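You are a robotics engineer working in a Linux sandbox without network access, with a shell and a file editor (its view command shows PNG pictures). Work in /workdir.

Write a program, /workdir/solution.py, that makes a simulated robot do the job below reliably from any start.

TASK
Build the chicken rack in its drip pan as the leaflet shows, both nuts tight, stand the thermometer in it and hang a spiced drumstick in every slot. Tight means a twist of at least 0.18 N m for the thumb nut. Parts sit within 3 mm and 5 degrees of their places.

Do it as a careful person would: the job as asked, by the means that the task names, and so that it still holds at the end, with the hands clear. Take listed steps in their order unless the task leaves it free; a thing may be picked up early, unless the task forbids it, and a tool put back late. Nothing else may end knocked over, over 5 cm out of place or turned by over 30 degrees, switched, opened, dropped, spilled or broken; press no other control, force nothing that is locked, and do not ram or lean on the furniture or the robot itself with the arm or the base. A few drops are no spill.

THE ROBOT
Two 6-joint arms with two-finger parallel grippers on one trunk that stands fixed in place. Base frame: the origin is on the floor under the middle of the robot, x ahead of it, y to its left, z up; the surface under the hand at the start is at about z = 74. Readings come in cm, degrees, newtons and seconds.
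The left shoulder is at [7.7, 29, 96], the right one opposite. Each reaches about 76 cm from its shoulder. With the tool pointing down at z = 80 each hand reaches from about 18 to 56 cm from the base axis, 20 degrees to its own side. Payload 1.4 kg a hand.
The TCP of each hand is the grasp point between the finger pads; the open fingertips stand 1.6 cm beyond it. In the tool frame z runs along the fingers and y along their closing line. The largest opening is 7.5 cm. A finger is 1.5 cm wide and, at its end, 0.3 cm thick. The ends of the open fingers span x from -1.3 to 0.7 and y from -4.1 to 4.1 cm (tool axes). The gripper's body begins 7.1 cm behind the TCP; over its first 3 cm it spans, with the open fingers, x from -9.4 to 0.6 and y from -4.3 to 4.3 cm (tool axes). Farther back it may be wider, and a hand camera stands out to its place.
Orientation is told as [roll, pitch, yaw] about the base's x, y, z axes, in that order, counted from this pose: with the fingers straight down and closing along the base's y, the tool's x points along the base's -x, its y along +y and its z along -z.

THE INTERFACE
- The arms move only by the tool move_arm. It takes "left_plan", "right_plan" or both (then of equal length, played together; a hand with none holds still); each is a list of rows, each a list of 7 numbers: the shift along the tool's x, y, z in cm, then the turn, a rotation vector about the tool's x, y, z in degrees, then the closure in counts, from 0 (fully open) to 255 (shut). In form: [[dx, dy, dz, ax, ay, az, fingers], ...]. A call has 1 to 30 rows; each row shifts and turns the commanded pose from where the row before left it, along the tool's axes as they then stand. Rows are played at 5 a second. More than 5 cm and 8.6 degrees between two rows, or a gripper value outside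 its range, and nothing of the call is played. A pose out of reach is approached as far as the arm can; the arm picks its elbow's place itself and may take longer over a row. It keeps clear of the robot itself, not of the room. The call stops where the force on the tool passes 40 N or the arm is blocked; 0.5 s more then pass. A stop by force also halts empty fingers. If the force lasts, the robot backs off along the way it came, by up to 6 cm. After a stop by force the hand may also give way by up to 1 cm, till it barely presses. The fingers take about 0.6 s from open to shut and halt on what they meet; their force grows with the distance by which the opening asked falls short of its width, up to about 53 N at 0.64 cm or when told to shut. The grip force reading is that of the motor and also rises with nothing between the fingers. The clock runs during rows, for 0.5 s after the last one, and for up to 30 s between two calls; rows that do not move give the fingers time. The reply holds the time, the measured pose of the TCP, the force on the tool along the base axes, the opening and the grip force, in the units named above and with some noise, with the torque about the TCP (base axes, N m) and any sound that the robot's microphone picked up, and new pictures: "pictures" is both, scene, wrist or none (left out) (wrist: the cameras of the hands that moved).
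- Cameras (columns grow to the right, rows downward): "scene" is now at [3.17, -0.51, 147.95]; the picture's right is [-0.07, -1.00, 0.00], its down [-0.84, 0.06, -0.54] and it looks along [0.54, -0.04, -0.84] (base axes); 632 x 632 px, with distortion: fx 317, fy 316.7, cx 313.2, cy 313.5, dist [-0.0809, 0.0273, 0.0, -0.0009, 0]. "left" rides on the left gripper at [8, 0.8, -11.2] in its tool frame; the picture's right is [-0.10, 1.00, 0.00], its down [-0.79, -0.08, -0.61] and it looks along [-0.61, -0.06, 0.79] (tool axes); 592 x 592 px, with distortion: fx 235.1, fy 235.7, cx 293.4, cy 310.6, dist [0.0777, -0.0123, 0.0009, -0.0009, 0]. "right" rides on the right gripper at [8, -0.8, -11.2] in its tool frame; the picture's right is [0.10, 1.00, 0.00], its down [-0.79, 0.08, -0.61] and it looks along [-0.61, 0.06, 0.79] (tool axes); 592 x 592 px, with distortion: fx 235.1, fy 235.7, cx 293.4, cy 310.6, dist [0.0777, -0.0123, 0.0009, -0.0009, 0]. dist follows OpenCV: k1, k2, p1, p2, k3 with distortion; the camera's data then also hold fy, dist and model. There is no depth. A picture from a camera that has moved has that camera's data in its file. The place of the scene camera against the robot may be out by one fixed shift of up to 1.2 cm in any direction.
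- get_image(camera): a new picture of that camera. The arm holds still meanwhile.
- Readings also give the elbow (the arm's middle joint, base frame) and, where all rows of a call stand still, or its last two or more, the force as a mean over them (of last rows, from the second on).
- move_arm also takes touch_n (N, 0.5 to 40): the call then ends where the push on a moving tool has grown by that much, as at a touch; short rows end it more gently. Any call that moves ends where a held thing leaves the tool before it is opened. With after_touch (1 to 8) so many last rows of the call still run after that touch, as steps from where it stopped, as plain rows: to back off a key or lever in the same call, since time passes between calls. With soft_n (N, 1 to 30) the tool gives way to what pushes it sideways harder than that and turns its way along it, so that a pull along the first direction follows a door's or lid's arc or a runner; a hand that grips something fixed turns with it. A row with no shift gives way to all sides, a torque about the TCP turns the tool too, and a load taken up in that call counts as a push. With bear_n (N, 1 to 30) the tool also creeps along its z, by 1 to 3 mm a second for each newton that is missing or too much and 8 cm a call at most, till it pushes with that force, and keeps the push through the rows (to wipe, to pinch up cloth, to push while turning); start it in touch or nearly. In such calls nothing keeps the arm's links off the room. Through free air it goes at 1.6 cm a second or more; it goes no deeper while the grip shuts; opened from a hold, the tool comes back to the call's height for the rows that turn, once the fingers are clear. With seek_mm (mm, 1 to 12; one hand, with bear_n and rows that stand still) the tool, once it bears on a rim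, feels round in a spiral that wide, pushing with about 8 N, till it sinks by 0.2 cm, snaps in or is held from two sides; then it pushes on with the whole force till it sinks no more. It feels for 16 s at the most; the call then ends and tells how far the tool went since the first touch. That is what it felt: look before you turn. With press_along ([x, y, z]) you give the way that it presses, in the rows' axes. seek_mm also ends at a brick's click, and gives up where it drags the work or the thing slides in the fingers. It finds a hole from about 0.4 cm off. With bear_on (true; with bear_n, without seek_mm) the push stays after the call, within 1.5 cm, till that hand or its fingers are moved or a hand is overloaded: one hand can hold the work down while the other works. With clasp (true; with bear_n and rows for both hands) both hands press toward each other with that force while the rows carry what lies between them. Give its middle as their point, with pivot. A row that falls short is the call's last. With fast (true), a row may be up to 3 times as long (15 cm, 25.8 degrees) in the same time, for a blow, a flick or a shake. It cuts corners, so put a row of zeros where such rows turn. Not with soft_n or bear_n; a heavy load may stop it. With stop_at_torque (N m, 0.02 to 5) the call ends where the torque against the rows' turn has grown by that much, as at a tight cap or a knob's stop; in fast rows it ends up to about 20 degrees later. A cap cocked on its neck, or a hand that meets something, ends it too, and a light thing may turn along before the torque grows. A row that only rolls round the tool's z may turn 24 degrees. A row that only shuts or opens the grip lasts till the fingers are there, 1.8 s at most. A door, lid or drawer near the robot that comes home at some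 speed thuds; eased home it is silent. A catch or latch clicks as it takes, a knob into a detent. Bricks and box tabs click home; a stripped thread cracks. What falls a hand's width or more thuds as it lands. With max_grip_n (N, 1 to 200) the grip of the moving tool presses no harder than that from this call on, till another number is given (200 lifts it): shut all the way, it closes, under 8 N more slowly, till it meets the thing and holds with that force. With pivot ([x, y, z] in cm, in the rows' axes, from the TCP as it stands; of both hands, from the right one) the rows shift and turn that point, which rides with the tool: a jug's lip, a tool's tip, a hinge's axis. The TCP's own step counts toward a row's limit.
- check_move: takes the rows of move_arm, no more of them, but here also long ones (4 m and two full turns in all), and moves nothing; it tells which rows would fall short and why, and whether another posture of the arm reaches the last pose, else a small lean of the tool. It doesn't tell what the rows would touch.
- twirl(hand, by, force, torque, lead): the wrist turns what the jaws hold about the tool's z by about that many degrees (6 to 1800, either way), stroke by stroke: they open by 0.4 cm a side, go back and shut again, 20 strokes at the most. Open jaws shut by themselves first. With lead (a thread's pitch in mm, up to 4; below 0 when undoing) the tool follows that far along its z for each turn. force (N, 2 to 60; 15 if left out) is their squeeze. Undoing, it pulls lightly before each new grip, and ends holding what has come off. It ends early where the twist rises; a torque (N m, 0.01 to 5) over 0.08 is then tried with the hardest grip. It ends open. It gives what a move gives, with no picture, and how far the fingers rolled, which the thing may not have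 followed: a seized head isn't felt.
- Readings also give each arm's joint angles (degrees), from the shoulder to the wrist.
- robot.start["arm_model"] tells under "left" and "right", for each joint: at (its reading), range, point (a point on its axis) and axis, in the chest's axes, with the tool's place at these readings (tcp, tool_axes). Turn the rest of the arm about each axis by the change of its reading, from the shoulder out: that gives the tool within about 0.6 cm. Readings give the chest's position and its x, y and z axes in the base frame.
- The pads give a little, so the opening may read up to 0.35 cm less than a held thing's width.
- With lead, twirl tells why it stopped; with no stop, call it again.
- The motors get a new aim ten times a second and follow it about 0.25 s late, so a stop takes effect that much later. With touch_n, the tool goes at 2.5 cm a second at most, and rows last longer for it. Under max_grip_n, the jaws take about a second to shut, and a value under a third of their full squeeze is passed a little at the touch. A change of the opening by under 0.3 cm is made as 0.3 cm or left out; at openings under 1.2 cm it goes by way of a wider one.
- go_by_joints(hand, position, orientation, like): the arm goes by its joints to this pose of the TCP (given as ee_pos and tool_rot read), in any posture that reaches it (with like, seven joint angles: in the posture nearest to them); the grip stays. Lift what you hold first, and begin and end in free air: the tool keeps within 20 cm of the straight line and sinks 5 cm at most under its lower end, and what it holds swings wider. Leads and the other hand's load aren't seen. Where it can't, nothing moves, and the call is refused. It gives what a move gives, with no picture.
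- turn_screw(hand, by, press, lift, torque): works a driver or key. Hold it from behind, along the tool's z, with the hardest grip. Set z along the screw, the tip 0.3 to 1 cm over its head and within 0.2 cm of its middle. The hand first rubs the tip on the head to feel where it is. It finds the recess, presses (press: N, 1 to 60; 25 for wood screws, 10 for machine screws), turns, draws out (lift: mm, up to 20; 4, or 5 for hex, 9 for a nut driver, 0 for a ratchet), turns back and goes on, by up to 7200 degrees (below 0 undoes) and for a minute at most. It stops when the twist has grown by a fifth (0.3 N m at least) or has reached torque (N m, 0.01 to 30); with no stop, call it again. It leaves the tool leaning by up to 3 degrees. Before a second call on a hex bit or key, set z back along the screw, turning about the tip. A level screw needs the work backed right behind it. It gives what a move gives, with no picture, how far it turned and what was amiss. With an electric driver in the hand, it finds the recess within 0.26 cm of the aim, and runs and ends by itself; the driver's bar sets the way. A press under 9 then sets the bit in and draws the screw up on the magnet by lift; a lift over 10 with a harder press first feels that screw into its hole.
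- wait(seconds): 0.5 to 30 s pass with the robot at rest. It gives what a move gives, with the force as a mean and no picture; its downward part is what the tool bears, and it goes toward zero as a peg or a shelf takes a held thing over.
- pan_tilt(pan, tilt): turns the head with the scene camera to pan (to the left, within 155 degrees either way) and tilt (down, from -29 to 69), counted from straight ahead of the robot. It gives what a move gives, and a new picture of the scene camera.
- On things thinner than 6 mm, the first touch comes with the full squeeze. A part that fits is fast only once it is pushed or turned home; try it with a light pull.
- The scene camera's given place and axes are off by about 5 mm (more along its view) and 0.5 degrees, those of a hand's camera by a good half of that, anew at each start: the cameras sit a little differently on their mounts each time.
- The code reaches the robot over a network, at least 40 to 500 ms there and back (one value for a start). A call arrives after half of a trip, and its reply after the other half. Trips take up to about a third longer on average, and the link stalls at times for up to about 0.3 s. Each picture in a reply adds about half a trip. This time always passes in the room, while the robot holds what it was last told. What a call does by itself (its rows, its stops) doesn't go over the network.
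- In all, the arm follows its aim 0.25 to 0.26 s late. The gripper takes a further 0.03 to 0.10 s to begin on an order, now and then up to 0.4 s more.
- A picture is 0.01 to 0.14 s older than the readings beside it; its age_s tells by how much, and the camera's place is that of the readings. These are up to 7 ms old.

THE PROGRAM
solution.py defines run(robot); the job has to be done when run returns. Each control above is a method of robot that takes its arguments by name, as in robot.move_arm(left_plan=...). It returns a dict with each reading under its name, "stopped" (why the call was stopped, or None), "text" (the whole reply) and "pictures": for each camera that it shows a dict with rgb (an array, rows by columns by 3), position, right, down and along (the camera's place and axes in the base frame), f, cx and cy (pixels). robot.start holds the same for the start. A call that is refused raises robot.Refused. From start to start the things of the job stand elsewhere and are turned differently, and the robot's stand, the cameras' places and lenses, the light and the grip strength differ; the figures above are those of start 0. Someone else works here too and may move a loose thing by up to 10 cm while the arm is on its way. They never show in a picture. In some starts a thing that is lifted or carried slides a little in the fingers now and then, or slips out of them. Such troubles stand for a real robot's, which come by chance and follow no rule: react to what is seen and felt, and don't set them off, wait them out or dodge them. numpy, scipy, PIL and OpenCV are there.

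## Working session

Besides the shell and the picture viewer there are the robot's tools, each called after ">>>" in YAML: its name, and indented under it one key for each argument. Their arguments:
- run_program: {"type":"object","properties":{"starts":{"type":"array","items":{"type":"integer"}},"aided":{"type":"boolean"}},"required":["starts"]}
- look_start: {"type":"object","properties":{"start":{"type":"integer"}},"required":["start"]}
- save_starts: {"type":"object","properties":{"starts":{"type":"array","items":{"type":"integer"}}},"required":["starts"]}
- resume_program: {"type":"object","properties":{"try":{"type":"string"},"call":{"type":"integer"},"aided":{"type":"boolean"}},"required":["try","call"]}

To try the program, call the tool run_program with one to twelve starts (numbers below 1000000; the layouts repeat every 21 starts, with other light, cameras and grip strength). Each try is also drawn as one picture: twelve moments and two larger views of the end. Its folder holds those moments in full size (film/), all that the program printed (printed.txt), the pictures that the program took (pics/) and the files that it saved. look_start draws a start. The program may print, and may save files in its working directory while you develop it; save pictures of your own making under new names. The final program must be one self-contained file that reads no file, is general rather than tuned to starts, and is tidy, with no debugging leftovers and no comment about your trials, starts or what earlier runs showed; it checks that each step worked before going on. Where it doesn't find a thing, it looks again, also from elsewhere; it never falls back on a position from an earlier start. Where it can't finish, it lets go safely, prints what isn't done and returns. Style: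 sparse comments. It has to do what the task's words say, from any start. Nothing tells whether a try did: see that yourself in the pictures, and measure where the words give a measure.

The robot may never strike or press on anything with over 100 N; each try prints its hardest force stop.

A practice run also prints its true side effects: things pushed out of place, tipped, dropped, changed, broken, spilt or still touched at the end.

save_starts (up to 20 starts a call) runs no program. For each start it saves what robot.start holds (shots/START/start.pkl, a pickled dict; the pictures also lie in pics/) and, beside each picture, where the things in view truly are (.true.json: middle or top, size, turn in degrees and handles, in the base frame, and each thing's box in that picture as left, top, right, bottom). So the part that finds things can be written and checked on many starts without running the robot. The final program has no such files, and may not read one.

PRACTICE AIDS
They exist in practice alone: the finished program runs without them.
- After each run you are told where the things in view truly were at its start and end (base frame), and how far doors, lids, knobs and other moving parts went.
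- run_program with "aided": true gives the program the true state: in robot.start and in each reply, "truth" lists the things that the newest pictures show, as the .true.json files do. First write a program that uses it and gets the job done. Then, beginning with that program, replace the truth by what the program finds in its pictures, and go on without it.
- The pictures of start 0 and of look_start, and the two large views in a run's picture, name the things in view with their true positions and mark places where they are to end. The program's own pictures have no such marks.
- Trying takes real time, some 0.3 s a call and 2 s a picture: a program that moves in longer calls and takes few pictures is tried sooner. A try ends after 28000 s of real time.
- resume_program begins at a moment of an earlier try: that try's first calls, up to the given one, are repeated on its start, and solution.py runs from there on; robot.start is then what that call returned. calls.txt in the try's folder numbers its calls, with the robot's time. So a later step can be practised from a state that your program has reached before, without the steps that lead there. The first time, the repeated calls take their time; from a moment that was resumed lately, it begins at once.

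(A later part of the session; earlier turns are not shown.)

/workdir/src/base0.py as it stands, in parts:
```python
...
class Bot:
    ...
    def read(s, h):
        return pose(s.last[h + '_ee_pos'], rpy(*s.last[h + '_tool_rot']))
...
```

View /workdir/v/a.png

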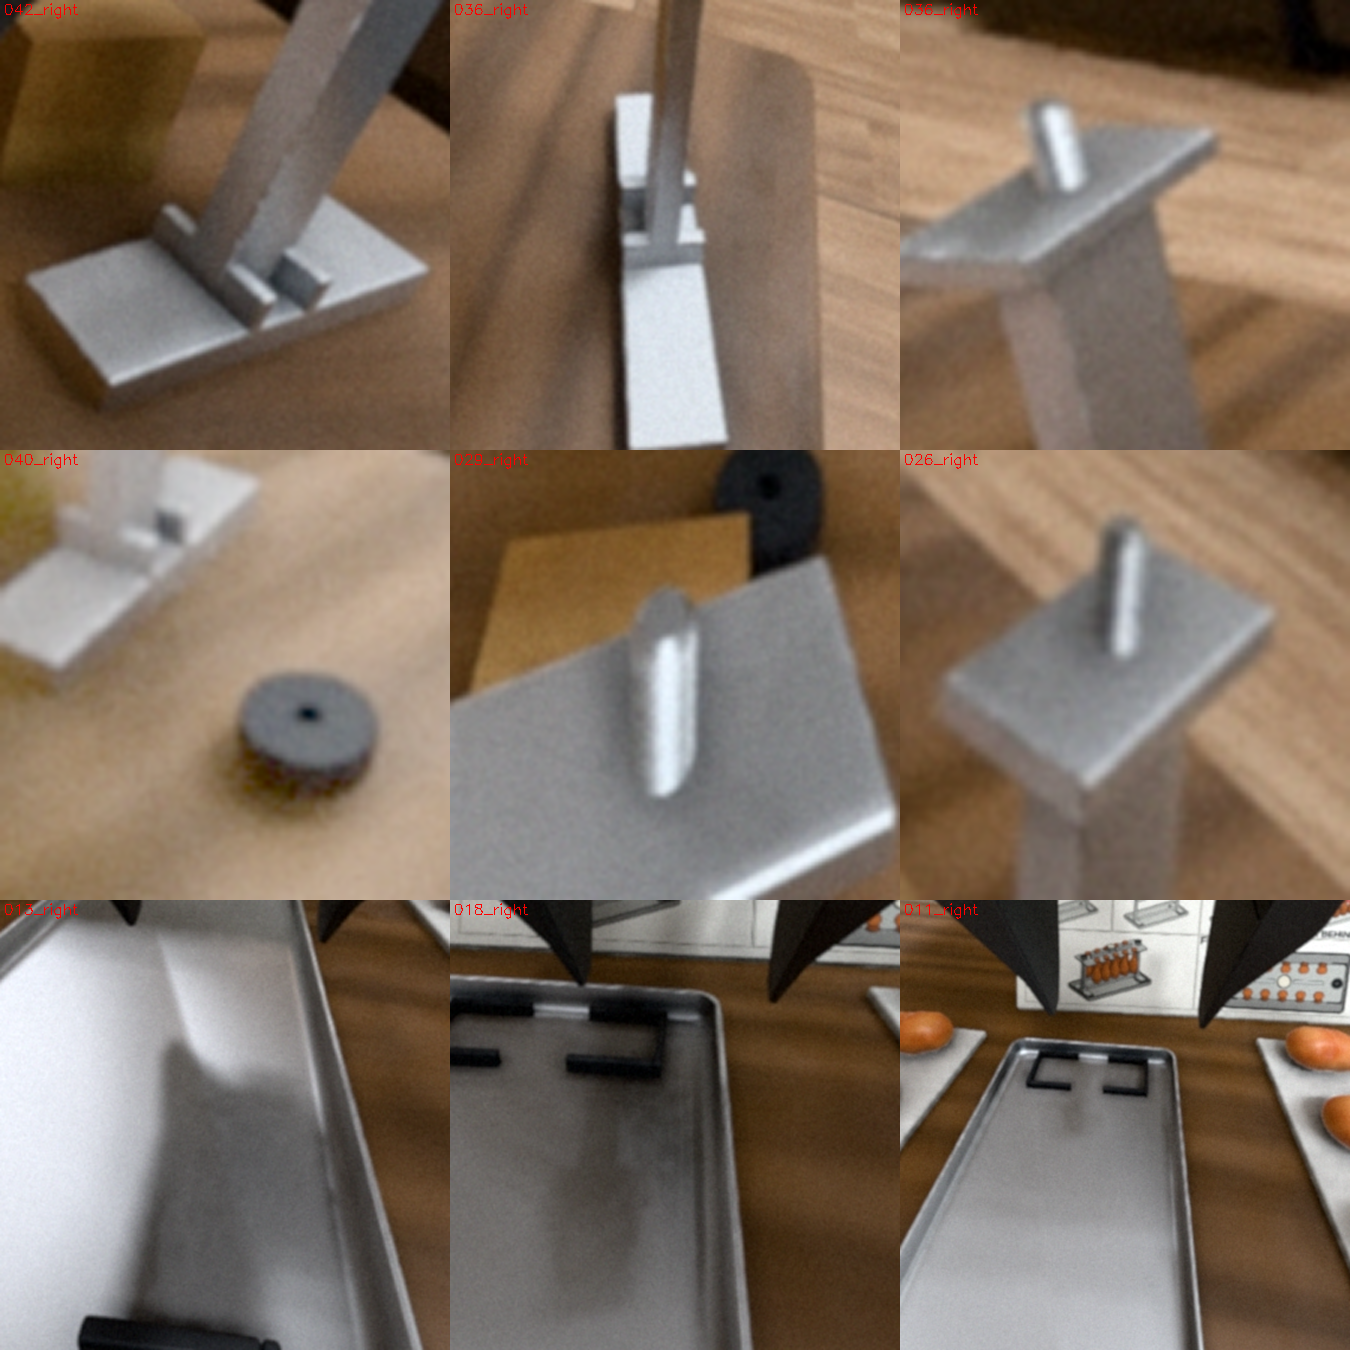

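```bash
cd /workdir; cat > src/a_geom.py <<'E'
import math

import cv2
import numpy as np
from scipy.spatial import ConvexHull

TABLE = 74.0
HANDS = ('left', 'right')
SIDE = {'left': 1, 'right': -1}
X, Y, Z = np.eye(3)
DOWN = np.diag([-1.0, 1.0, -1.0])


# ---------------------------------------------------------------- geometry (cm, degrees)

def norm(v):
    return float(np.linalg.norm(v))


def unit(v):
    v = np.asarray(v, float)
    return v / (np.linalg.norm(v, axis=-1, keepdims=True) + 1e-12)


def Rx(a):
    c, s = math.cos(math.radians(a)), math.sin(math.radians(a))
    return np.array([[1, 0, 0], [0, c, -s], [0, s, c]])


def Ry(a):
    c, s = math.cos(math.radians(a)), math.sin(math.radians(a))
    return np.array([[c, 0, s], [0, 1, 0], [-s, 0, c]])


def Rz(a):
    c, s = math.cos(math.radians(a)), math.sin(math.radians(a))
    return np.array([[c, -s, 0], [s, c, 0], [0, 0, 1]])


def turn(v):
    return cv2.Rodrigues(np.radians(np.asarray(v, float)))[0]


def turn_of(R):
    return np.degrees(cv2.Rodrigues(np.ascontiguousarray(R[:3, :3]))[0].ravel())


def pose(p=(0, 0, 0), R=None):
    T = np.eye(4)
    T[:3, 3] = p
    if R is not None:
        T[:3, :3] = R
    return T


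def inv(T):
    return pose(-T[:3, :3].T @ T[:3, 3], T[:3, :3].T)


def apply(T, P):
    return np.asarray(P, float) @ T[:3, :3].T + T[:3, 3]


def shifted(T, v):
    return pose(T[:3, 3] + v, T[:3, :3])


def heading(v):
    return math.degrees(math.atan2(v[1], v[0]))


def wrap(a, period=360.0):
    return (a + period / 2) % period - period / 2


def angle(u, v):
    return math.degrees(math.acos(np.clip(unit(u) @ unit(v), -1, 1)))

E
cat > src/b_shape.py <<'E'

# ---------------------------------------------------------------- shapes

ANY, DARK, ORANGE, METAL, BRIGHT = range(5)


class Shape:
    """Edges that show in a picture, and convex solids that hide them and can be hit."""

    def __init__(self, step=0.5):
        self.step = step
        self.edges = np.zeros((0, 14))
        self.smooth = np.zeros((0, 8))
        self.solids = []

    def solid(self, points):
        points = np.asarray(points, float)
        planes = np.unique(ConvexHull(points).equations.round(5), axis=0)
        middle = (points.min(0) + points.max(0)) / 2
        self.solids.append((planes, middle, np.linalg.norm(points - middle, axis=1).max(), points))

    def edge(self, a, b, n1, n2, look, tag):
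        n = max(1, round(norm(b - a) / self.step))
        t = (np.arange(n)[:, None] + 0.5) / n
        rest = np.r_[unit(b - a), n1, n2, look, tag]
        self.edges = np.vstack([self.edges, np.c_[a + t * (b - a), np.tile(rest, (n, 1))]])

    def prism(self, outline, z0, z1, look=ANY, tag=0, solid=True, posts=True):
        """The outline runs anticlockwise round the material."""
        P = np.c_[np.asarray(outline, float), np.zeros(len(outline))]
        N = unit(np.cross(np.roll(P, -1, 0) - P, Z))
        for i, (a, b) in enumerate(zip(P, np.roll(P, -1, 0))):
            self.edge(a + z1 * Z, b + z1 * Z, N[i], Z, look, tag)
            self.edge(a + z0 * Z, b + z0 * Z, N[i], -Z, look, tag + 1)
            if posts:
                self.edge(a + z0 * Z, a + z1 * Z, N[i - 1], N[i], look, tag)
        if solid:
            self.solid(np.r_[P + z0 * Z, P + z1 * Z])

    def box(self, x0, x1, y0, y1, z0, z1, **how):
        self.prism(rectangle(x0, x1, y0, y1), z0, z1, **how)

    def block(self, x0, x1, y0, y1, z0, z1):
        self.solid([(x, y, z) for x in (x0, x1) for y in (y0, y1) for z in (z0, z1)])

    def ring(self, x, r, z, n1, n2, look=ANY, tag=0, count=None):
        """A sharp circle about an axis along z; n1 and n2 are its faces' (radial, axial) normals."""
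        for u in circle(count or max(10, round(6.3 * r / self.step))):
            row = np.r_[x * X + r * u + z * Z, np.cross(Z, u), n1[0] * u + n1[1] * Z, n2[0] * u + n2[1] * Z, look, tag]
            self.edges = np.vstack([self.edges, row])

    def lathe(self, x, profile, look=ANY, tag=0):
        """A smooth surface about an axis along z, from (radius, z) pairs with z rising."""
        p = np.asarray(profile, float)
        d = unit(np.diff(p, axis=0))
        rows = np.c_[(p[1:] + p[:-1]) / 2, d[:, 1], -d[:, 0], np.tile([x, 0, look, tag], (len(d), 1))]
        self.smooth = np.vstack([self.smooth, rows])

    def round_solid(self, x, profile, sides=10):
        self.solid(np.vstack([x * X + r * circle(sides) + z * Z for r, z in profile]))

    def cylinder(self, x, r, z0, z1, look=ANY, tag=0, count=4):
        self.ring(x, r, z1, (1, 0), (0, 1), look, tag)
        self.ring(x, r, z0, (1, 0), (0, -1), look, tag + 1)
        self.lathe(x, [(r, z) for z in np.linspace(z0, z1, count + 1)], look, tag)
        self.round_solid(x, [(r, z0), (r, z1)], 12)

    def outline(self, eye):
        """Edge points that face the eye: place, tangent, outward direction, look, tag."""
        E = self.edges
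        ray = unit(eye - E[:, :3])
        a, b = (ray * E[:, 6:9]).sum(1), (ray * E[:, 9:12]).sum(1)
        rim = a * b < 0
        keep = rim | (np.minimum(a, b) > 0.25)
        rows = [np.c_[E[:, :6], E[:, 6:9] + E[:, 9:12], np.where(rim, E[:, 12], -1), E[:, 13]][keep]]
        if len(self.smooth):
            r, z, nr, nz, x = self.smooth[:, :5].T
            c = (nr * r + nz * (z - eye[2])) / (nr * np.hypot(eye[0] - x, eye[1]) + 1e-9)
            for sign in (1, -1):
                t = np.arctan2(eye[1], eye[0] - x) + sign * np.arccos(np.clip(c, -1, 1))
                u = np.c_[np.cos(t), np.sin(t), 0 * t]
                P = np.outer(x, X) + r[:, None] * u + np.outer(z, Z)
                N = nr[:, None] * u + np.outer(nz, Z)
                rows.append(np.c_[P, unit(np.cross(N, eye - P)), N, self.smooth[:, 6:]][abs(c) < 1])
        return np.vstack(rows)

    def hides(self, eye, P, grow=-0.015):
        D = P - eye
        length = np.linalg.norm(D, axis=1)
        hidden = np.zeros(len(P), bool)
        for planes, middle, radius, _ in self.solids:
            t = np.clip(D @ (middle - eye) / length ** 2, 0, 1)
            near = np.flatnonzero(~hidden & (np.linalg.norm(eye + t[:, None] * D - middle, axis=1) < radius + grow))
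            if len(near):
                gap = planes[:, :3] @ eye + planes[:, 3] - grow
                rate = D[near] @ planes[:, :3].T + 1e-12
                t = -gap / rate
                enter = np.where(rate < 0, t, 0).max(1)
                leave = np.where(rate > 0, t, 1).min(1)
                hidden[near] = np.minimum(leave, 1) > np.maximum(enter, 0)
        return hidden

    def distance(self, P, within=5.0):
        best = np.full(len(P), within)
        for planes, middle, radius, _ in self.solids:
            near = np.flatnonzero(((P - middle) ** 2).sum(1) < (radius + within) ** 2)
            if len(near):
                best[near] = np.minimum(best[near], (P[near] @ planes[:, :3].T + planes[:, 3]).max(1))
        return best


def circle(n):
    t = (np.arange(n) + 0.5) * 2 * math.pi / n
    return np.c_[np.cos(t), np.sin(t), np.zeros(n)]


def rectangle(x0, x1, y0, y1):
    x0, x1, y0, y1 = *sorted((x0, x1)), *sorted((y0, y1))
    return [(x0, y0), (x1, y0), (x1, y1), (x0, y1)]


def arc(x, y, r, a0, a1, n=3):
    return [(x + r * math.cos(a), y + r * math.sin(a)) for a in np.radians(np.linspace(a0, a1, n + 1))]

E
cat > v/meas.py <<'E'
# offline measuring tool: fits shape parameters and camera poses to edges
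import sys,json,glob,pickle
exec(open('/workdir/src/a_geom.py').read()); exec(open('/workdir/src/b_shape.py').read())
np.set_printoptions(precision=2,suppress=True,linewidth=170)
class V:
    def __init__(s,f):
        s.name=f; s.im=cv2.imread(f); j=json.load(open(f[:-4]+'.json')); s.j=j
        s.T0=pose(j['position'],np.c_[j['right'],j['down'],j['along']]); u,_,vt=np.linalg.svd(s.T0[:3,:3]); s.T0[:3,:3]=u@vt; s.T=s.T0.copy()
        s.f=cv2.GaussianBlur(s.im.astype(np.float32),(0,0),0.7)
        s.mask=np.ones(s.im.shape[:2],np.uint8)
        if 'scene' not in f:
            d=0 if 'right' in f else 2
            cv2.fillPoly(s.mask,[591-np.array([(110,190),(170,40),(230,0),(400,0),(510,185),(368,322),(352,322),(358,205),(245,205),(245,322),(228,322)])],0)
    def proj(s,P,T=None):
        Q=apply(inv(s.T if T is None else T),P); j=s.j; k=j['dist']
        z=np.maximum(Q[:,2],0.5); x=np.clip(Q[:,0]/z,-1.6,1.6);y=np.clip(Q[:,1]/z,-1.6,1.6);r=x*x+y*y;g=1+k[0]*r+k[1]*r*r
        return np.c_[j['f']*(x*g+2*k[2]*x*y+k[3]*(r+2*x*x))+j['cx'],j['fy']*(y*g+k[2]*(r+2*y*y)+2*k[3]*x*y)+j['cy']]
    def ray(s,uv):
        j=s.j; K=np.array([[j['f'],0,j['cx']],[0,j['fy'],j['cy']],[0,0,1]])
        n=cv2.undistortPointsIter(np.array(uv,float).reshape(-1,1,2),K,np.array(j['dist'],float),None,None,(3,30,1e-6)).reshape(-1,2)
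        return unit(np.c_[n,np.ones(len(n))])@s.T[:3,:3].T
    def onz(s,uv,z):
        r=s.ray(uv); return s.T[:3,3]+r*((z-s.T[2,3])/r[:,2])[:,None]
    def rect(s,T,x0,x1,y0,y1,z,res):
        xs,ys=np.meshgrid(np.arange(x0,x1,res),np.arange(y1,y0,-res))
        uv=s.proj(apply(T,np.c_[xs.ravel(),ys.ravel(),np.full(xs.size,z)])).astype(np.float32).reshape(*xs.shape,2)
        im=cv2.remap(s.im,uv,None,cv2.INTER_CUBIC)
        for x in range(math.ceil(x0),int(x1)+1):
            for y in range(math.ceil(y0),int(y1)+1):
                cv2.circle(im,(round((x-x0)/res),round((y1-y)/res)),2 if x%5==0 and y%5==0 else 1,(0,0,255),-1)
        return im
def samples(v,objs):
    out=[]
    for k,(sh,T) in enumerate(objs):
        o=sh.outline(apply(inv(T),v.T[:3,3]))
        out.append(np.c_[apply(T,o[:,:3]),o[:,3:6]@T[:3,:3].T,o[:,6:9]@T[:3,:3].T,o[:,9:],np.full(len(o),k)])
    o=np.vstack(out); uv=v.proj(o[:,:3]); W=v.im.shape[0]
    o=o[(uv.min(1)>3)&(uv.max(1)<W-4)&(apply(inv(v.T),o[:,:3])[:,2]>2)]; uv=v.proj(o[:,:3]).round().astype(int); o=o[v.mask[uv[:,1],uv[:,0]]>0]
    for sh,T in objs: o=o[~sh.hides(apply(inv(T),v.T[:3,3]),apply(inv(T),o[:,:3]))]
    return o
def search(v,o,L):
    uv=v.proj(o[:,:3]); t=unit(v.proj(o[:,:3]+.01*o[:,3:6])-uv); n=np.c_[-t[:,1],t[:,0]]
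    n*=np.sign(((v.proj(o[:,:3]+.01*o[:,6:9])-uv)*n).sum(1)+1e-12)[:,None]
    s=np.arange(-L-1,L+1.01,.5)
    pr=sum(cv2.remap(v.f,(uv[:,None]+s[None,:,None]*n[:,None]+k*t[:,None]).astype(np.float32),None,cv2.INTER_LINEAR,borderMode=cv2.BORDER_REPLICATE) for k in(-1,0,1))/3
    d=pr[:,2:]-pr[:,:-2]; s=s[1:-1]; g=np.linalg.norm(d,axis=2)
    lg=np.log(pr+10); sat=lg[...,2]-lg[...,0]; ds=sat[:,2:]-sat[:,:-2]
    look=o[:,9][:,None]
    g=np.where(look==DARK,np.maximum(d.sum(2),0)/1.7*np.clip(1.8-pr[:,1:-1].mean(2)/120,.2,1),g); g=np.where(look==METAL,g*np.clip(.3+ds*15,.1,1),g); g=np.where(look==ORANGE,g*np.clip(-ds*10,0,1),g)
    sc=np.sqrt(g)*np.exp(-.5*(s/L)**2); pk=(g[:,1:-1]>=g[:,2:])&(g[:,1:-1]>=g[:,:-2]); i=(sc[:,1:-1]*pk).argmax(1)+1; a=np.arange(len(o))
    e=s[i]+.5*np.clip(.5*(g[a,i-1]-g[a,i+1])/(g[a,i-1]-2*g[a,i]+g[a,i+1]-1e-6),-1,1)
    return uv+e[:,None]*n,n,np.clip(g[a,i]/12,0,1)*pk[a,i-1],e
def dT(x): return pose(x[:3],turn(x[3:]))
def coarse(v,objs,R=32):
    gx=cv2.Sobel(v.f,-1,1,0).sum(2)/24;gy=cv2.Sobel(v.f,-1,0,1).sum(2)/24; m=np.hypot(gx,gy)+1e-3; w=np.minimum(m/8,1)
    c=cv2.GaussianBlur(np.dstack([(gx*gx-gy*gy)/m/m*w,2*gx*gy/m/m*w]),(0,0),2)*v.mask[...,None]; c=cv2.copyMakeBorder(c,80,80,80,80,0)
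    best=(-1e9,); o=samples(v,objs); o=o[o[:,9]>=0]
    if len(o)<10: return
    for roll in range(-6,7,2):
      for dz in(-1,0,1):
        T=v.T@dT(np.array([0,0,dz,0,0,roll])); uv=v.proj(o[:,:3],T); t=unit(v.proj(o[:,:3]+.01*o[:,3:6],T)-uv); e=-np.c_[t[:,0]**2-t[:,1]**2,2*t[:,0]*t[:,1]]
        S=0
        for (u,w_),ee in zip(np.clip(uv.round().astype(int),-40,630)+80,e): S=S+c[w_-R:w_+R+1,u-R:u+R+1]@ee.astype(np.float32)
        j,i=np.unravel_index(S.argmax(),S.shape)
        if S.max()>best[0]: best=(S.max(),T,uv+[i-R,j-R])
    from scipy.optimize import least_squares
    v.T=v.T@dT(least_squares(lambda x:np.r_[(v.proj(o[:,:3],v.T@dT(x))-best[2]).ravel()/np.sqrt(len(o)),x/[1,1,1,4,4,4]],np.zeros(6)).x)
def refine(v,objs,Ls=(9,7,5,4,3,2.5,2,2),use=None):
    for L in Ls:
        o=samples(v,objs); o=o[o[:,9]>=0] if use is None else o[use(o)]
        if len(o)<10: return
        q,n,w,e=search(v,o,L)
        for it in range(3):
            f=lambda x:((v.proj(o[:,:3],v.T@dT(x))-q)*n).sum(1)
            r=f(np.zeros(6)); J=np.array([(f(x*1e-3)-r)*1e3 for x in np.eye(6)]).T; W=w/(1+(r/(L/3))**2)**2/(L/2)**2
            D=inv(v.T0)@v.T; x0=np.r_[D[:3,3],turn_of(D)]; Pr=np.diag(1/np.array([.7,.7,.7,3,3,3])**2)
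            v.T=v.T@dT(-np.linalg.solve(J.T@(W[:,None]*J)+Pr,J.T@(W*r)+Pr@x0))
    v.fit=(np.mean((abs(r)<1)&(w>.3)),len(r))
def draw(v,objs,sc=2,box=None):
    o=samples(v,objs); uv=v.proj(o[:,:3]); im=v.im
    if box is None:
        c=(uv.min(0)+uv.max(0))/2; h=(uv.max(0)-uv.min(0)).max()/2+10
    else: c=np.array(box[:2]); h=box[2]
    k=sc/(2*h); M=np.array([[k,0,sc/2-k*c[0]],[0,k,sc/2-k*c[1]]]); im=cv2.warpAffine(im,M,(sc,sc),flags=cv2.INTER_CUBIC)
    for p,l in zip(uv,o[:,9]): cv2.circle(im,tuple(((M[:,:2]@p+M[:,2])*8).round().astype(int).tolist()),9,(0,255,0) if l>=0 else (255,255,0),-1,cv2.LINE_AA,3)
    if 'scene' not in v.name: im=im[::-1,::-1].copy()
    cv2.putText(im,v.name.split('/')[-1][:-4],(3,14),0,.5,(0,0,255),1)
    return im
def sheet(ims,cols,out='/workdir/v/a.png'):
    H=max(i.shape[0] for i in ims);W=max(i.shape[1] for i in ims)
    ims=[cv2.copyMakeBorder(i,0,H-i.shape[0],0,W-i.shape[1],0) for i in ims]
    while len(ims)%cols: ims.append(ims[0]*0)
    cv2.imwrite(out,np.vstack([np.hstack(ims[i:i+cols]) for i in range(0,len(ims),cols)]))
def fit_shape(views,build,par,free,iters=6,L=2.5,use=None):
    """joint fit of shape parameters and camera poses; the shape's derivative is taken by nearest outline point"""
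    from scipy.spatial import cKDTree
    for it in range(iters):
        objs=build(par); alt=[build({**par,k:par[k]+.01}) for k in free]; m=len(free); H=np.eye(m)*4.; g=np.zeros(m)
        for v in views:
            refine(v,objs,(L,),use)
            o=samples(v,objs); o=o[o[:,9]>=0] if use is None else o[use(o)]
            if len(o)<10: continue
            q,n,w,e=search(v,o,L); r=-e
            f=lambda x:((v.proj(o[:,:3],v.T@dT(x))-q)*n).sum(1)
            Jc=np.array([(f(x*1e-3)-r)*1e3 for x in np.eye(6)]).T; Js=[]
            for ob in alt:
                A=[]
                for sh,T in ob:
                    a=sh.outline(apply(inv(T),v.T[:3,3])); A.append(np.c_[apply(T,a[:,:3]),a[:,3:6]@T[:3,:3].T,a[:,6:9]@T[:3,:3].T])
                A=np.vstack(A); _,i=cKDTree(A).query(o[:,:9]); d=A[i,:3]-o[:,:3]; d-=o[:,3:6]*(d*o[:,3:6]).sum(1)[:,None]; d[np.linalg.norm(d,axis=1)>.06]=0
                Js.append(((v.proj(o[:,:3]+d)-v.proj(o[:,:3]))*n).sum(1)*100)
            Js=np.array(Js).T; W=(w/(1+(r/(L/2.5))**2)**2)[:,None]
            A=np.linalg.inv(Jc.T@(W*Jc)+np.diag(1/np.array([.7,.7,.7,3,3,3])**2)); B=Js.T@(W*Jc)
            H+=Js.T@(W*Js)-B@A@B.T; g+=Js.T@(W[:,0]*r)-B@A@(Jc.T@(W[:,0]*r))
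        for k,d in zip(free,np.clip(-np.linalg.solve(H,g)*1.3,-.15,.15)): par[k]+=d
    print({k:(round(float(par[k]),3),round(float(s),3)) for k,s in zip(free,np.sqrt(np.diag(np.linalg.inv(H))))})
def report(v):
    print(v.name[-22:],'dp',v.T[:3,3]-v.T0[:3,3],'dr',turn_of(v.T[:3,:3]@v.T0[:3,:3].T),np.round(getattr(v,'fit',0),2))
E
cat > v/m_rail.py <<'E'
from meas import *
def rail(p):
    s=Shape(0.3); half=arc(15-p['cr'],5-p['cr'],p['cr'],0,90)
    for k in (2,1,0,-1,-2):
        x=k*p['pitch']; w=p['w']; r=p['sr']
        half+=[(x+w+p['cx'],5),(x+w,5-p['cy'])]+arc(x+w-r,p['d']+r,r,0,-90)+arc(x-w+r,p['d']+r,r,-90,-180)+[(x-w,5-p['cy']),(x-w-p['cx'],5)]
    half+=arc(-15+p['cr'],5-p['cr'],p['cr'],90,180)
    s.prism(half+[(-x,-y) for x,y in half],0,p['t'],METAL,0,False,False)
    for g in(1,-1):
        s.ring(g*p['hx'],p['hr'],p['t'],(-1,0),(0,1),METAL,2,16); s.ring(g*p['hx'],p['hr'],0,(-1,0),(0,-1),METAL,3,16)
        s.box(g*p['r0'],g*p['r1'],-p['rw'],p['rw'],p['t'],p['rh'],tag=4)
    s.cylinder(0,p['br'],p['t'],p['bh'],tag=6)
    b=Shape(); b.box(-12.85,12.85,-.6,.6,0,1.2,look=METAL)
    return [(s,pose((46.4,34.6,74),Rz(-3)))]
par=dict(cr=1,pitch=4.6,w=.85,sr=.5,d=2.5,cx=.5,cy=.8,t=.2,hx=13.5,hr=.35,r0=2,r1=10,rw=.4,rh=1.4,br=.9,bh=2)
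vs=[V(f'/workdir/runs/004_start18/pics/{n:03d}_left.png') for n in(2,5,7,9,12,14,17,19)]
use=lambda o:(o[:,10]==0)|(o[:,10]==2)
for v in vs: coarse(v,rail(par)); refine(v,rail(par),use=use)
fit_shape(vs,rail,par,['cr','pitch','w','sr','d','cx','cy','hx','hr'],8,4,use)
fit_shape(vs,rail,par,['cr','pitch','w','sr','d','cx','cy','hx','hr','r0','r1','rw','rh','br','bh'],6,2.5,lambda o:o[:,10]%2==0)
for v in vs: report(v)
sheet([draw(v,rail(par),500) for v in [vs[i] for i in(1,2,3,4,5,7)]],3)
E
cd v; time python3 m_rail.py
```

```text
{'cr': (0.764, 0.038), 'pitch': (4.59, 0.004), 'w': (0.779, 0.003), 'sr': (0.472, 0.018), 'd': (2.516, 0.006), 'cx': (0.406, 0.011), 'cy': (0.703, 0.019), 'hx': (13.359, 0.011), 'hr': (0.354, 0.007)}
{'cr': (0.757, 0.04), 'pitch': (4.592, 0.003), 'w': (0.778, 0.003), 'sr': (0.474, 0.018), 'd': (2.515, 0.006), 'cx': (0.407, 0.011), 'cy': (0.704, 0.02), 'hx': (13.353, 0.011), 'hr': (0.347, 0.008), 'r0': (2.057, 0.025), 'r1': (9.951, 0.01), 'rw': (0.416, 0.004), 'rh': (1.599, 0.009), 'br': (0.996, 0.006), 'bh': (1.891, 0.013)}
rt18/pics/002_left.png dp [-0.24  0.33 -0.2 ] dr [-1.11 -1.26 -0.27] [  0.91 420.  ]
rt18/pics/005_left.png dp [-0.21  0.38  0.07] dr [-0.85 -0.79 -0.79] [  0.92 493.  ]
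rt18/pics/007_left.png dp [-0.29  0.51  0.07] dr [-0.78 -0.81 -0.69] [  0.94 284.  ]
rt18/pics/009_left.png dp [-0.45  0.49 -0.05] dr [-0.65 -1.08 -0.62] [ 0.96 99.  ]
rt18/pics/012_left.png dp [-0.29  0.36 -0.14] dr [-1.02 -0.79 -0.69] [  0.96 227.  ]
rt18/pics/014_left.png dp [-0.49  0.15  0.26] dr [-1.45 -0.65 -0.71] [  0.91 398.  ]
rt18/pics/017_left.png dp [-0.2   0.32  0.03] dr [-0.53 -0.95 -0.61] [  0.9 302. ]
rt18/pics/019_left.png dp [-0.09  0.43  0.02] dr [-0.65 -0.98 -0.28] [  0.93 422.  ]
real	0m6.720s
user	0m6.490s
sys	0m0.226s
```

View /workdir/v/a.png

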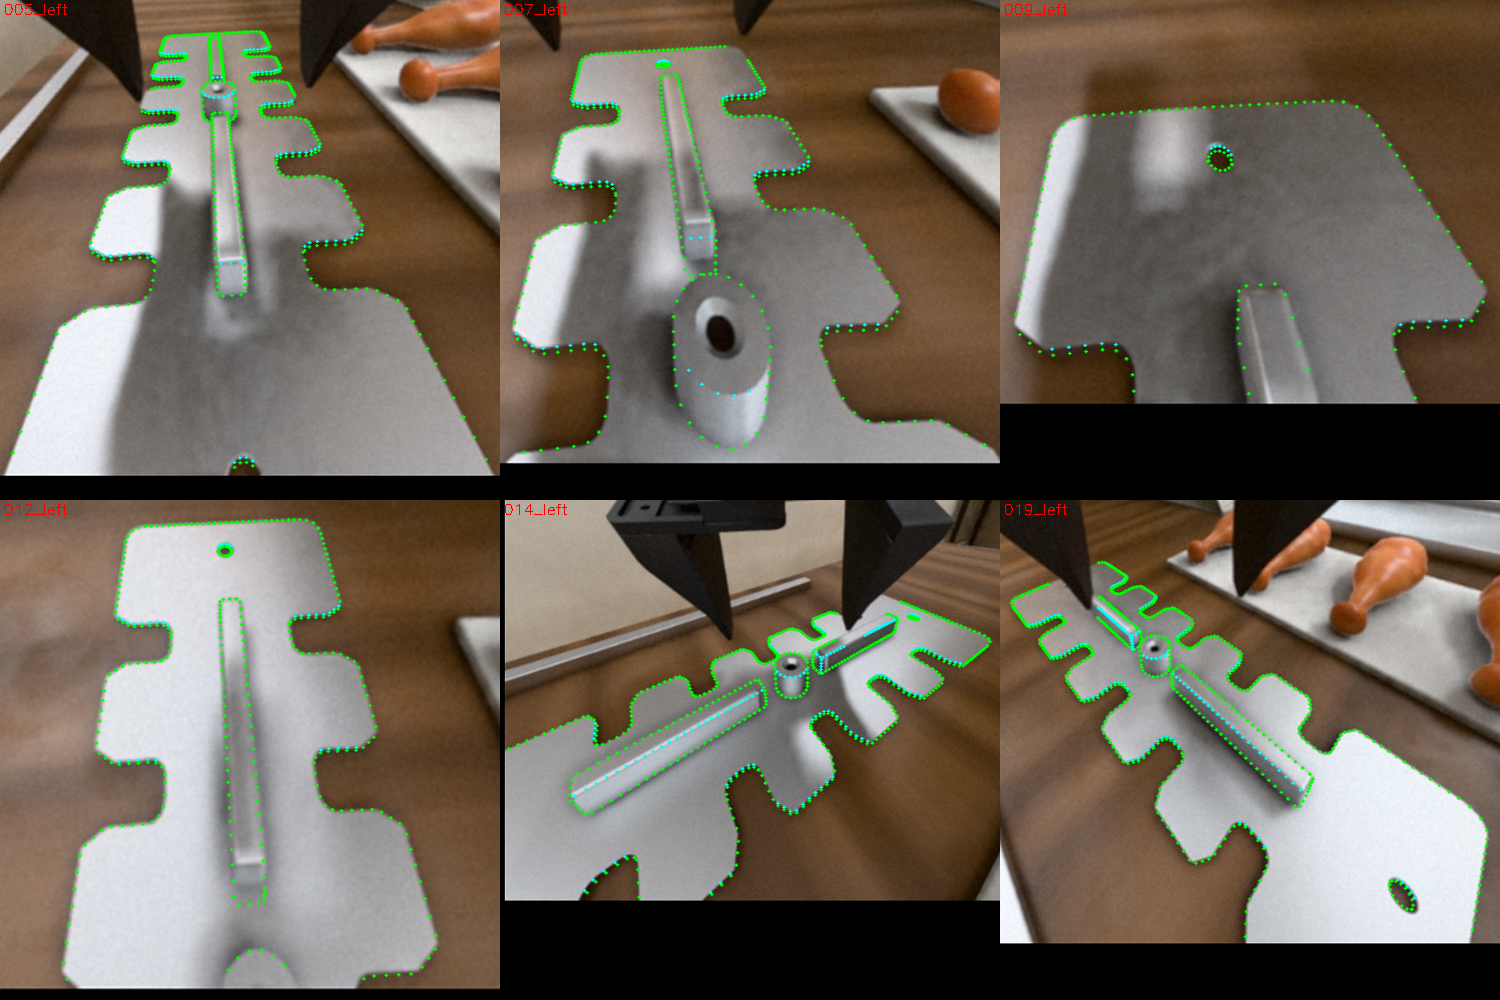

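```bash
cd /workdir/v
cat > m_pan.py <<'E'
from meas import *
def pan(p):
    s=Shape(0.3); r=p['cr']
    o=arc(16-r,8-r,r,0,90)+arc(-16+r,8-r,r,90,180)
    P=np.c_[np.array(o+[(-x,-y) for x,y in o]),np.full(16,p['rz'])]
    for a,b in zip(P,np.roll(P,-1,0)): s.edge(a,b,unit(np.cross(b-a,Z))*.1-Z,Z,METAL,0)
    for g in(1,-1):
        for k in(1,-1):
            c=g*p['c']
            for m in(1,-1): s.box(c+m*p['a'],c+m*p['a2'],k*p['g'],k*p['e'],p['f'],p['h'],look=DARK,tag=2)
            s.box(c-p['a3'],c+p['a3'],k*p['b'],k*p['b2'],p['f'],p['h'],look=DARK,tag=2)
    for g in(1,-1): s.block(g*15.6,g*15.9,-7,7,0,1.95); s.block(-15,15,g*7.6,g*7.9,0,1.95)
    return [(s,pose((37.3,-1.6,74),Rz(1)))]
par=dict(cr=1.5,rz=1.9,c=13.4,a=1.55,a2=1.95,a3=1.95,g=2,e=5.15,f=.3,h=.9,b=5.15,b2=5.55)
vs=[V(f'/workdir/runs/005_start18/pics/{n:03d}_right.png') for n in(11,13,15,18,20)]+[V(f'/workdir/runs/003_start18/pics/{n:03d}_right.png') for n in(6,9,13,16)]+[V(f) for f in sorted(glob.glob('/workdir/runs/004_start18/pics/*right.png'))[5:10]]
for v in vs: coarse(v,pan(par)); refine(v,pan(par))
fr=['cr','c','a','a2','a3','g','e','f','h','b','b2']
fit_shape(vs,pan,par,fr,6,4); fit_shape(vs,pan,par,fr,6,2.5)
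for v in vs: report(v)
sheet([draw(vs[i],pan(par),600,b) for i,b in((2,(280,120,150)),(3,(390,280,80)),(4,None),(10,None),(11,None),(7,(450,200,100)))],3)
E
time python3 m_pan.py
```

```text
{'cr': (1.147, 0.023), 'c': (13.425, 0.004), 'a': (1.464, 0.004), 'a2': (1.825, 0.005), 'a3': (1.803, 0.012), 'g': (1.577, 0.015), 'e': (5.426, 0.012), 'f': (0.325, 0.009), 'h': (0.967, 0.009), 'b': (5.076, 0.007), 'b2': (5.453, 0.005)}
{'cr': (1.154, 0.025), 'c': (13.425, 0.004), 'a': (1.469, 0.004), 'a2': (1.821, 0.005), 'a3': (1.796, 0.012), 'g': (1.462, 0.007), 'e': (5.413, 0.013), 'f': (0.321, 0.009), 'h': (0.99, 0.009), 'b': (5.08, 0.007), 'b2': (5.443, 0.006)}
t18/pics/011_right.png dp [ 0.74 -0.44  0.14] dr [-0.72  1.67 -0.67] [  0.91 340.  ]
t18/pics/013_right.png dp [ 0.05 -0.64 -0.14] dr [-1.05  0.9  -0.35] [  0.79 367.  ]
t18/pics/015_right.png dp [ 0.94 -0.18 -1.22] dr [-4.54 -0.86  0.34] [  0.7 304. ]
t18/pics/018_right.png dp [ 0.43 -0.39 -0.04] dr [-0.2   1.37 -0.23] [  0.87 275.  ]
t18/pics/020_right.png dp [ 0.4  -0.55 -0.06] dr [-1.2   1.19 -0.66] [  0.89 559.  ]
t18/pics/006_right.png dp [ 0.32 -0.16  0.08] dr [-0.8   1.25 -0.78] [  0.97 286.  ]
t18/pics/009_right.png dp [ 0.24 -0.42 -0.13] dr [-0.78  1.28 -0.72] [  0.97 274.  ]
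t18/pics/013_right.png dp [ 0.29 -0.08  0.07] dr [-0.22  1.15 -0.51] [  0.9 283. ]
t18/pics/016_right.png dp [ 0.5 -0.3  0.1] dr [-0.72  1.57 -0.7 ] [  0.96 306.  ]
t18/pics/045_right.png dp [ 0.74 -0.47  0.12] dr [-0.39  1.42 -0.8 ] [  0.9 344. ]
t18/pics/047_right.png dp [ 0.63 -0.58 -0.07] dr [-0.99  1.27 -0.79] [  0.9 411. ]
t18/pics/050_right.png dp [ 0.7  -0.69 -0.16] dr [-0.91  1.02 -0.72] [  0.96 393.  ]
t18/pics/052_right.png dp [ 0.49 -0.32 -0.12] dr [-0.28  1.   -0.47] [  0.88 210.  ]
t18/pics/055_right.png dp [ 0.55 -0.38  0.08] dr [-1.74  1.1  -0.68] [  0.88 513.  ]
real	0m7.561s
user	0m7.191s
sys	0m0.316s
```

View /workdir/v/a.png

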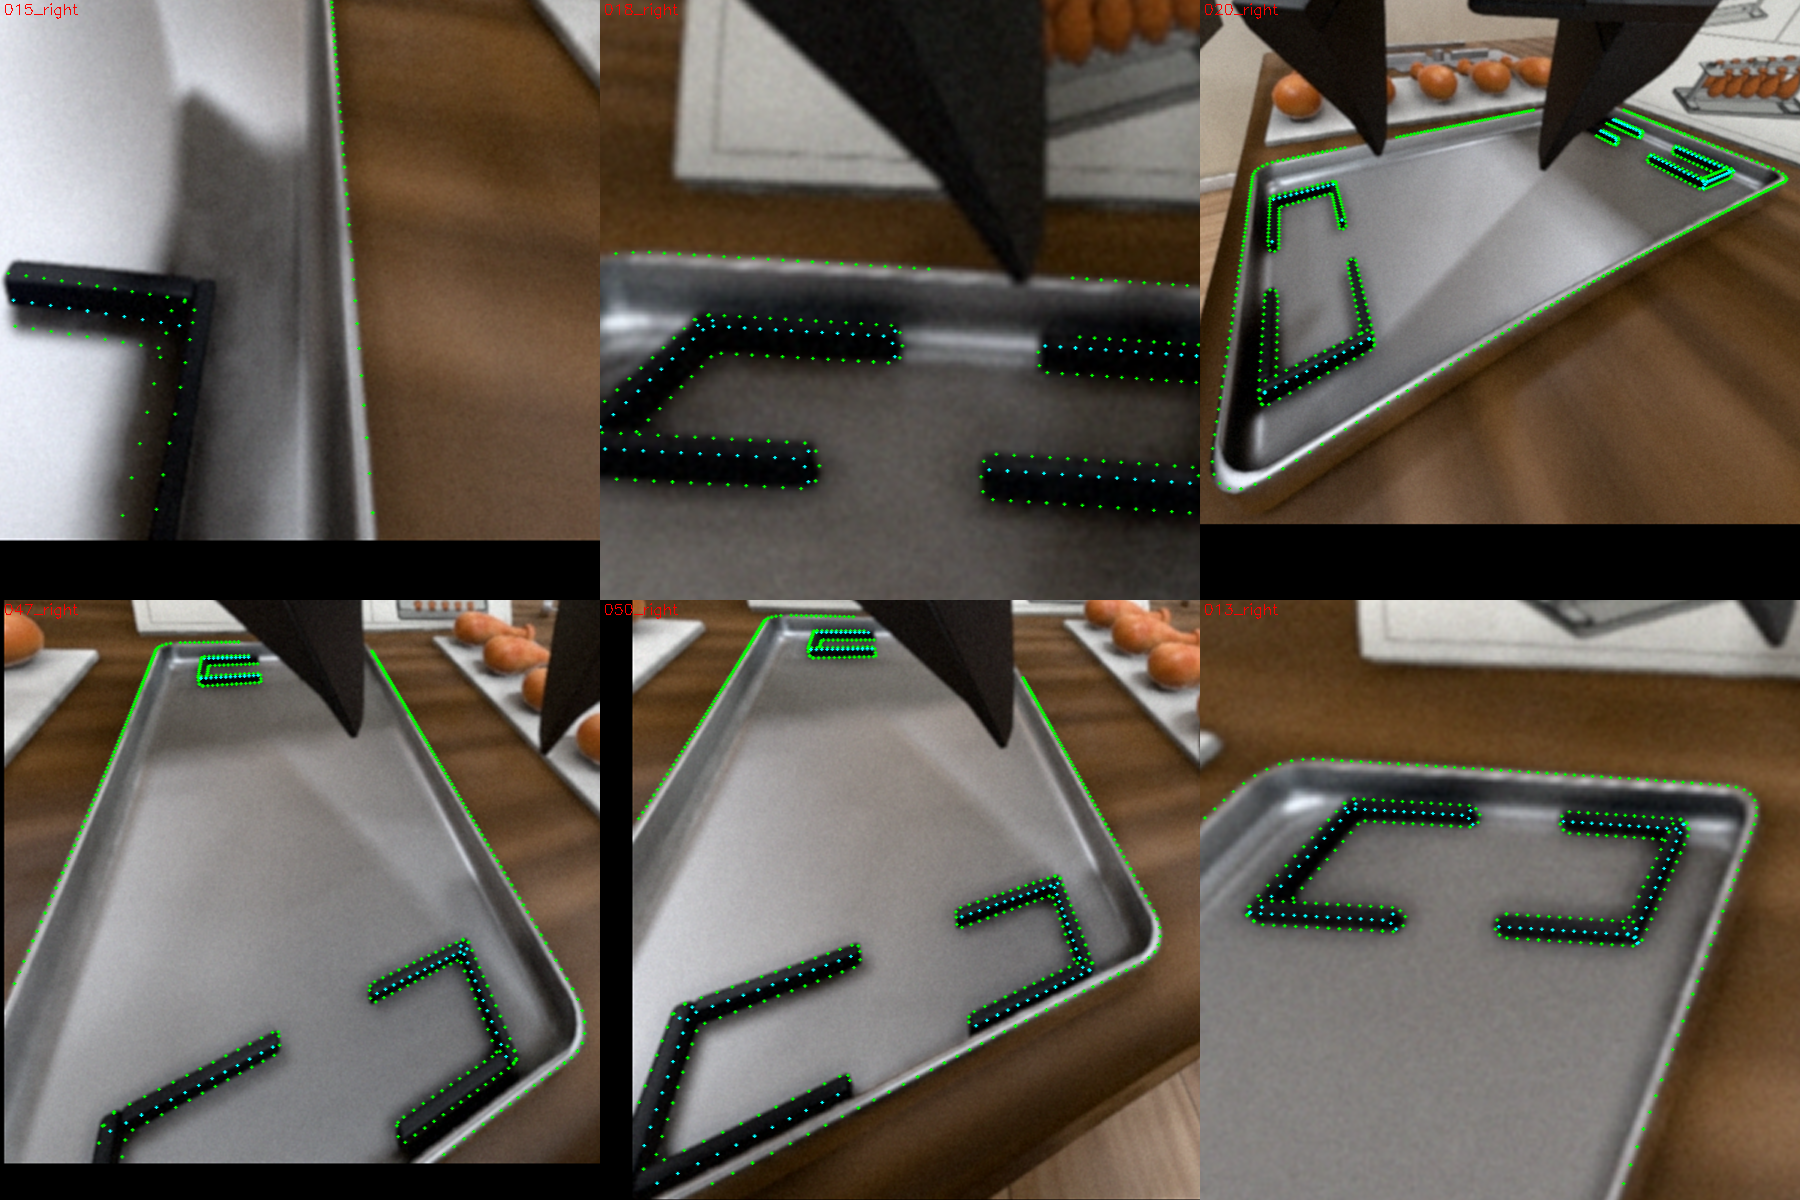

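```bash
cd /workdir/v
cat > m_up.py <<'E'
from meas import *
def up(p):
    s=Shape(0.3)
    s.box(-1.4,1.4,-5,5,0,p['ft'],look=METAL,tag=0)
    s.box(-p['px'],p['px'],-p['py'],p['py'],p['ft'],p['t0'],tag=2)
    s.box(-p['tx'],p['tx'],-p['ty'],p['ty'],p['t0'],p['t1'],look=METAL,tag=4)
    for g in(1,-1): s.box(-p['cx'],p['cx'],g*p['c0'],g*p['c1'],p['ft'],p['ch'],tag=6)
    s.cylinder(0,p['sr'],p['t1'],16.4,tag=8); s.ring(0,p['sr'],16.4,(1,0),(0,1),tag=8,count=13)
    return s
ZS=[0,.12,.45,1,1.8,2.8,4,5,6,7,8,8.8,9.6,10.1,10.3,10.6,11,11.35,11.5]
def drum(p):
    from scipy.interpolate import PchipInterpolator
    s=Shape(); r=[0]+[p[f'r{i}'] for i in range(1,len(ZS)-1)]+[0]; t=np.arange(0,len(ZS)-.99,.5)
    pr=np.c_[PchipInterpolator(range(len(ZS)),r)(t),PchipInterpolator(range(len(ZS)),ZS)(t)-5.75]
    s.lathe(0,pr,ORANGE,10); s.round_solid(0,[(max(a*.9,.01),b) for a,b in pr[2:20:2]]); return s
def world(p):
    u=up(p); n=Shape(0.25); n.cylinder(0,p['nr'],p['n0'],p['n1'],DARK,12)
    b=Shape(0.3); b.box(-p['bw'],p['bw'],-p['bv'],p['bv'],0,p['bh'],tag=14); b.ring(0,p['bhr'],p['bh'],(-1,0),(0,1),tag=14)
    t=Shape(0.25); t.cylinder(0,1.8,4.15-p['th'],4.15,tag=16,count=6); t.cylinder(0,p['tr'],-4.15,4.15-p['th'],tag=16,count=20)
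    d=drum(p); bd=Shape(0.5); bd.box(-p['L'],p['L'],-p['W'],p['W'],0,p['H'],look=METAL,tag=18)
    o=[(u,pose((25.3+p['u1x'],-45.1+p['u1y'],74),Rz(20+p['u1a']*10))),(u,pose((43.4,-42.5,74),Rz(13))),(n,pose((55.9,-44.2,74))),(n,pose((p['nx'],p['ny'],74))),
       (b,pose((p['bx'],p['by'],74),Rz(p['ba']*10))),(t,pose((63.8,-45.3,75.8),Rz(141)@Rx(90))),(bd,pose((p['Bx'],p['By'],74),Rz(p['Ba']*10)))]
    for k in range(5): o.append((d,pose((26.5+7*k+p['dx'],-26.1+.127*k+p['dy'],76.5+p['dz']),Rz(1)@Rx(96))))
    return o
if __name__=='__main__':
    par=dict(ft=.6,px=.5,py=1,t0=14.8,t1=15.2,tx=1.2,ty=2,cx=1.4,c0=.7,c1=1,ch=1.4,sr=.27,nr=1.6,n0=0.,n1=1.2,bw=2.5,bv=2.5,bh=6,bhr=.3,th=1.3,tr=.2,L=18.5,W=7,H=.6,u1x=0,u1y=0,u1a=0,Bx=40.5,By=-25.9,Ba=.1,dx=0,dy=0,dz=0,ba=0)
    for i,r in enumerate([.6,1.15,1.6,1.9,2,1.85,1.6,1.3,.95,.68,.58,.58,.65,1.15,1.2,1,.55]): par[f'r{i+1}']=r
    vs=[V(f'/workdir/runs/005_start18/pics/{n:03d}_right.png') for n in(24,26,29,31,33,36,40,42,44,47)]
    for v in vs: v.T=pose(v.T[:3,3]+[.2,-.5,0],turn([0,1.3,-.6])@v.T[:3,:3])
    up_=lambda x,y,c=0,r=0:[591-(x-533*c)/.9,591-200-(y-353*r)/.9]
    par['nx'],par['ny']=vs[0].onz([up_(298,266)],75.2)[0,:2]
    def tri(obs):
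        A=0;b=0
        for v,uv in obs: r=v.ray([uv])[0]; M=np.eye(3)-np.outer(r,r); A=A+M; b=b+M@v.T[:3,3]
        return np.linalg.solve(A,b)
    use=lambda o:np.isin(o[:,10],(0,4,8,10,18))|np.isin(o[:,10],(2,5,12,16))&(o[:,9]>=0)
    par['bx'],par['by']=49,-43
    for v in vs: coarse(v,world(par),10); refine(v,world(par),use=use)
    h=tri([(vs[0],up_(238,142)),(vs[1],up_(762,211,1)),(vs[8],up_(1516,874,2,2))]); print(h); par['bx'],par['by'],par['bh']=h[0],h[1],h[2]-74
    h=tri([(vs[0],up_(298,266)),(vs[5],up_(1216,637,2,1)),(vs[7],up_(1021,1008,1,2))]); print(h); par['nx'],par['ny'],par['n1']=h[0],h[1],h[2]-74
    use2=lambda o:use(o)|np.isin(o[:,10],(6,13,14,17))
    fit_shape(vs,world,par,list(par),5,5,use2); fit_shape(vs,world,par,list(par),5,2.5,use2)
    pickle.dump((par,[v.T for v in vs]),open('up.pkl','wb'))
    for v in vs: report(v)
    sheet([draw(vs[i],world(par),400,b) for i,b in((7,(139,226,75)),(5,(490,240,50)),(1,(290,170,80)),(2,(341,61,62)),(7,(60,50,60)),(8,(90,150,100)),(9,(440,110,150)),(9,(160,215,90)),(6,(281,281,45)))],3)
E
time python3 m_up.py | tail -11
```

```text
{'ft': (1.21, 0.018), 'px': (0.457, 0.007), 'py': (1.114, 0.01), 't0': (14.671, 0.012), 't1': (14.939, 0.013), 'tx': (1.025, 0.008), 'ty': (1.957, 0.015), 'cx': (1.389, 0.013), 'c0': (0.587, 0.017), 'c1': (1.197, 0.014), 'ch': (1.359, 0.022), 'sr': (0.205, 0.007), 'nr': (1.487, 0.011), 'n0': (0.083, 0.041), 'n1': (1.84, 0.021), 'bw': (2.492, 0.008), 'bv': (2.52, 0.008), 'bh': (5.525, 0.018), 'bhr': (0.309, 0.018), 'th': (1.108, 0.018), 'tr': (-0.0, 0.006), 'L': (18.407, 0.051), 'W': (6.988, 0.011), 'H': (0.667, 0.028), 'u1x': (0.101, 0.016), 'u1y': (0.026, 0.018), 'u1a': (-0.076, 0.018), 'Bx': (40.479, 0.05), 'By': (-25.681, 0.016), 'Ba': (0.099, 0.004), 'dx': (0.058, 0.015), 'dy':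 (0.003, 0.022), 'dz': (0.015, 0.02), 'ba': (0.001, 0.014), 'r1': (0.733, 0.056), 'r2': (1.209, 0.025), 'r3': (1.634, 0.019), 'r4': (1.874, 0.017), 'r5': (1.871, 0.016), 'r6': (1.897, 0.017), 'r7': (1.67, 0.017), 'r8': (1.315, 0.016), 'r9': (0.989, 0.016), 'r10': (0.692, 0.012), 'r11': (0.629, 0.01), 'r12': (0.617, 0.01), 'r13': (0.765, 0.023), 'r14': (0.991, 0.027), 'r15': (1.128, 0.013), 'r16': (1.057, 0.014), 'r17': (0.755, 0.048), 'nx': (35.496, 0.015), 'ny': (-40.195, 0.017), 'bx': (50.015, 0.014), 'by': (-40.989, 0.013)}
t18/pics/024_right.png dp [ 0.2   0.25 -0.13] dr [ 0.77  0.87 -0.26] [  0.79 921.  ]
t18/pics/026_right.png dp [0.12 0.39 0.05] dr [ 0.95  0.92 -0.42] [  0.78 565.  ]
t18/pics/029_right.png dp [-0.28  0.11 -0.36] dr [ 1.74 -0.06 -0.31] [  0.53 344.  ]
t18/pics/031_right.png dp [ 0.    0.05 -0.19] dr [ 1.35  0.62 -0.57] [  0.72 201.  ]
t18/pics/033_right.png dp [-0.15  0.58  0.05] dr [ 1.96  0.12 -0.85] [  0.64 634.  ]
t18/pics/036_right.png dp [ 0.3   0.13 -0.04] dr [ 1.44  0.58 -0.91] [  0.79 665.  ]
t18/pics/040_right.png dp [0.34 0.09 0.08] dr [ 0.61  0.98 -0.54] [  0.76 973.  ]
t18/pics/042_right.png dp [ 0.27 -0.1   0.09] dr [ 0.61  1.12 -0.88] [  0.79 648.  ]
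t18/pics/044_right.png dp [0.27 0.09 0.08] dr [ 0.45  1.19 -0.74] [  0.81 431.  ]
t18/pics/047_right.png dp [0.17 0.15 0.  ] dr [ 0.6   1.22 -0.54] [  0.7 247. ]
real	0m32.576s
user	0m42.481s
sys	0m0.271s
```

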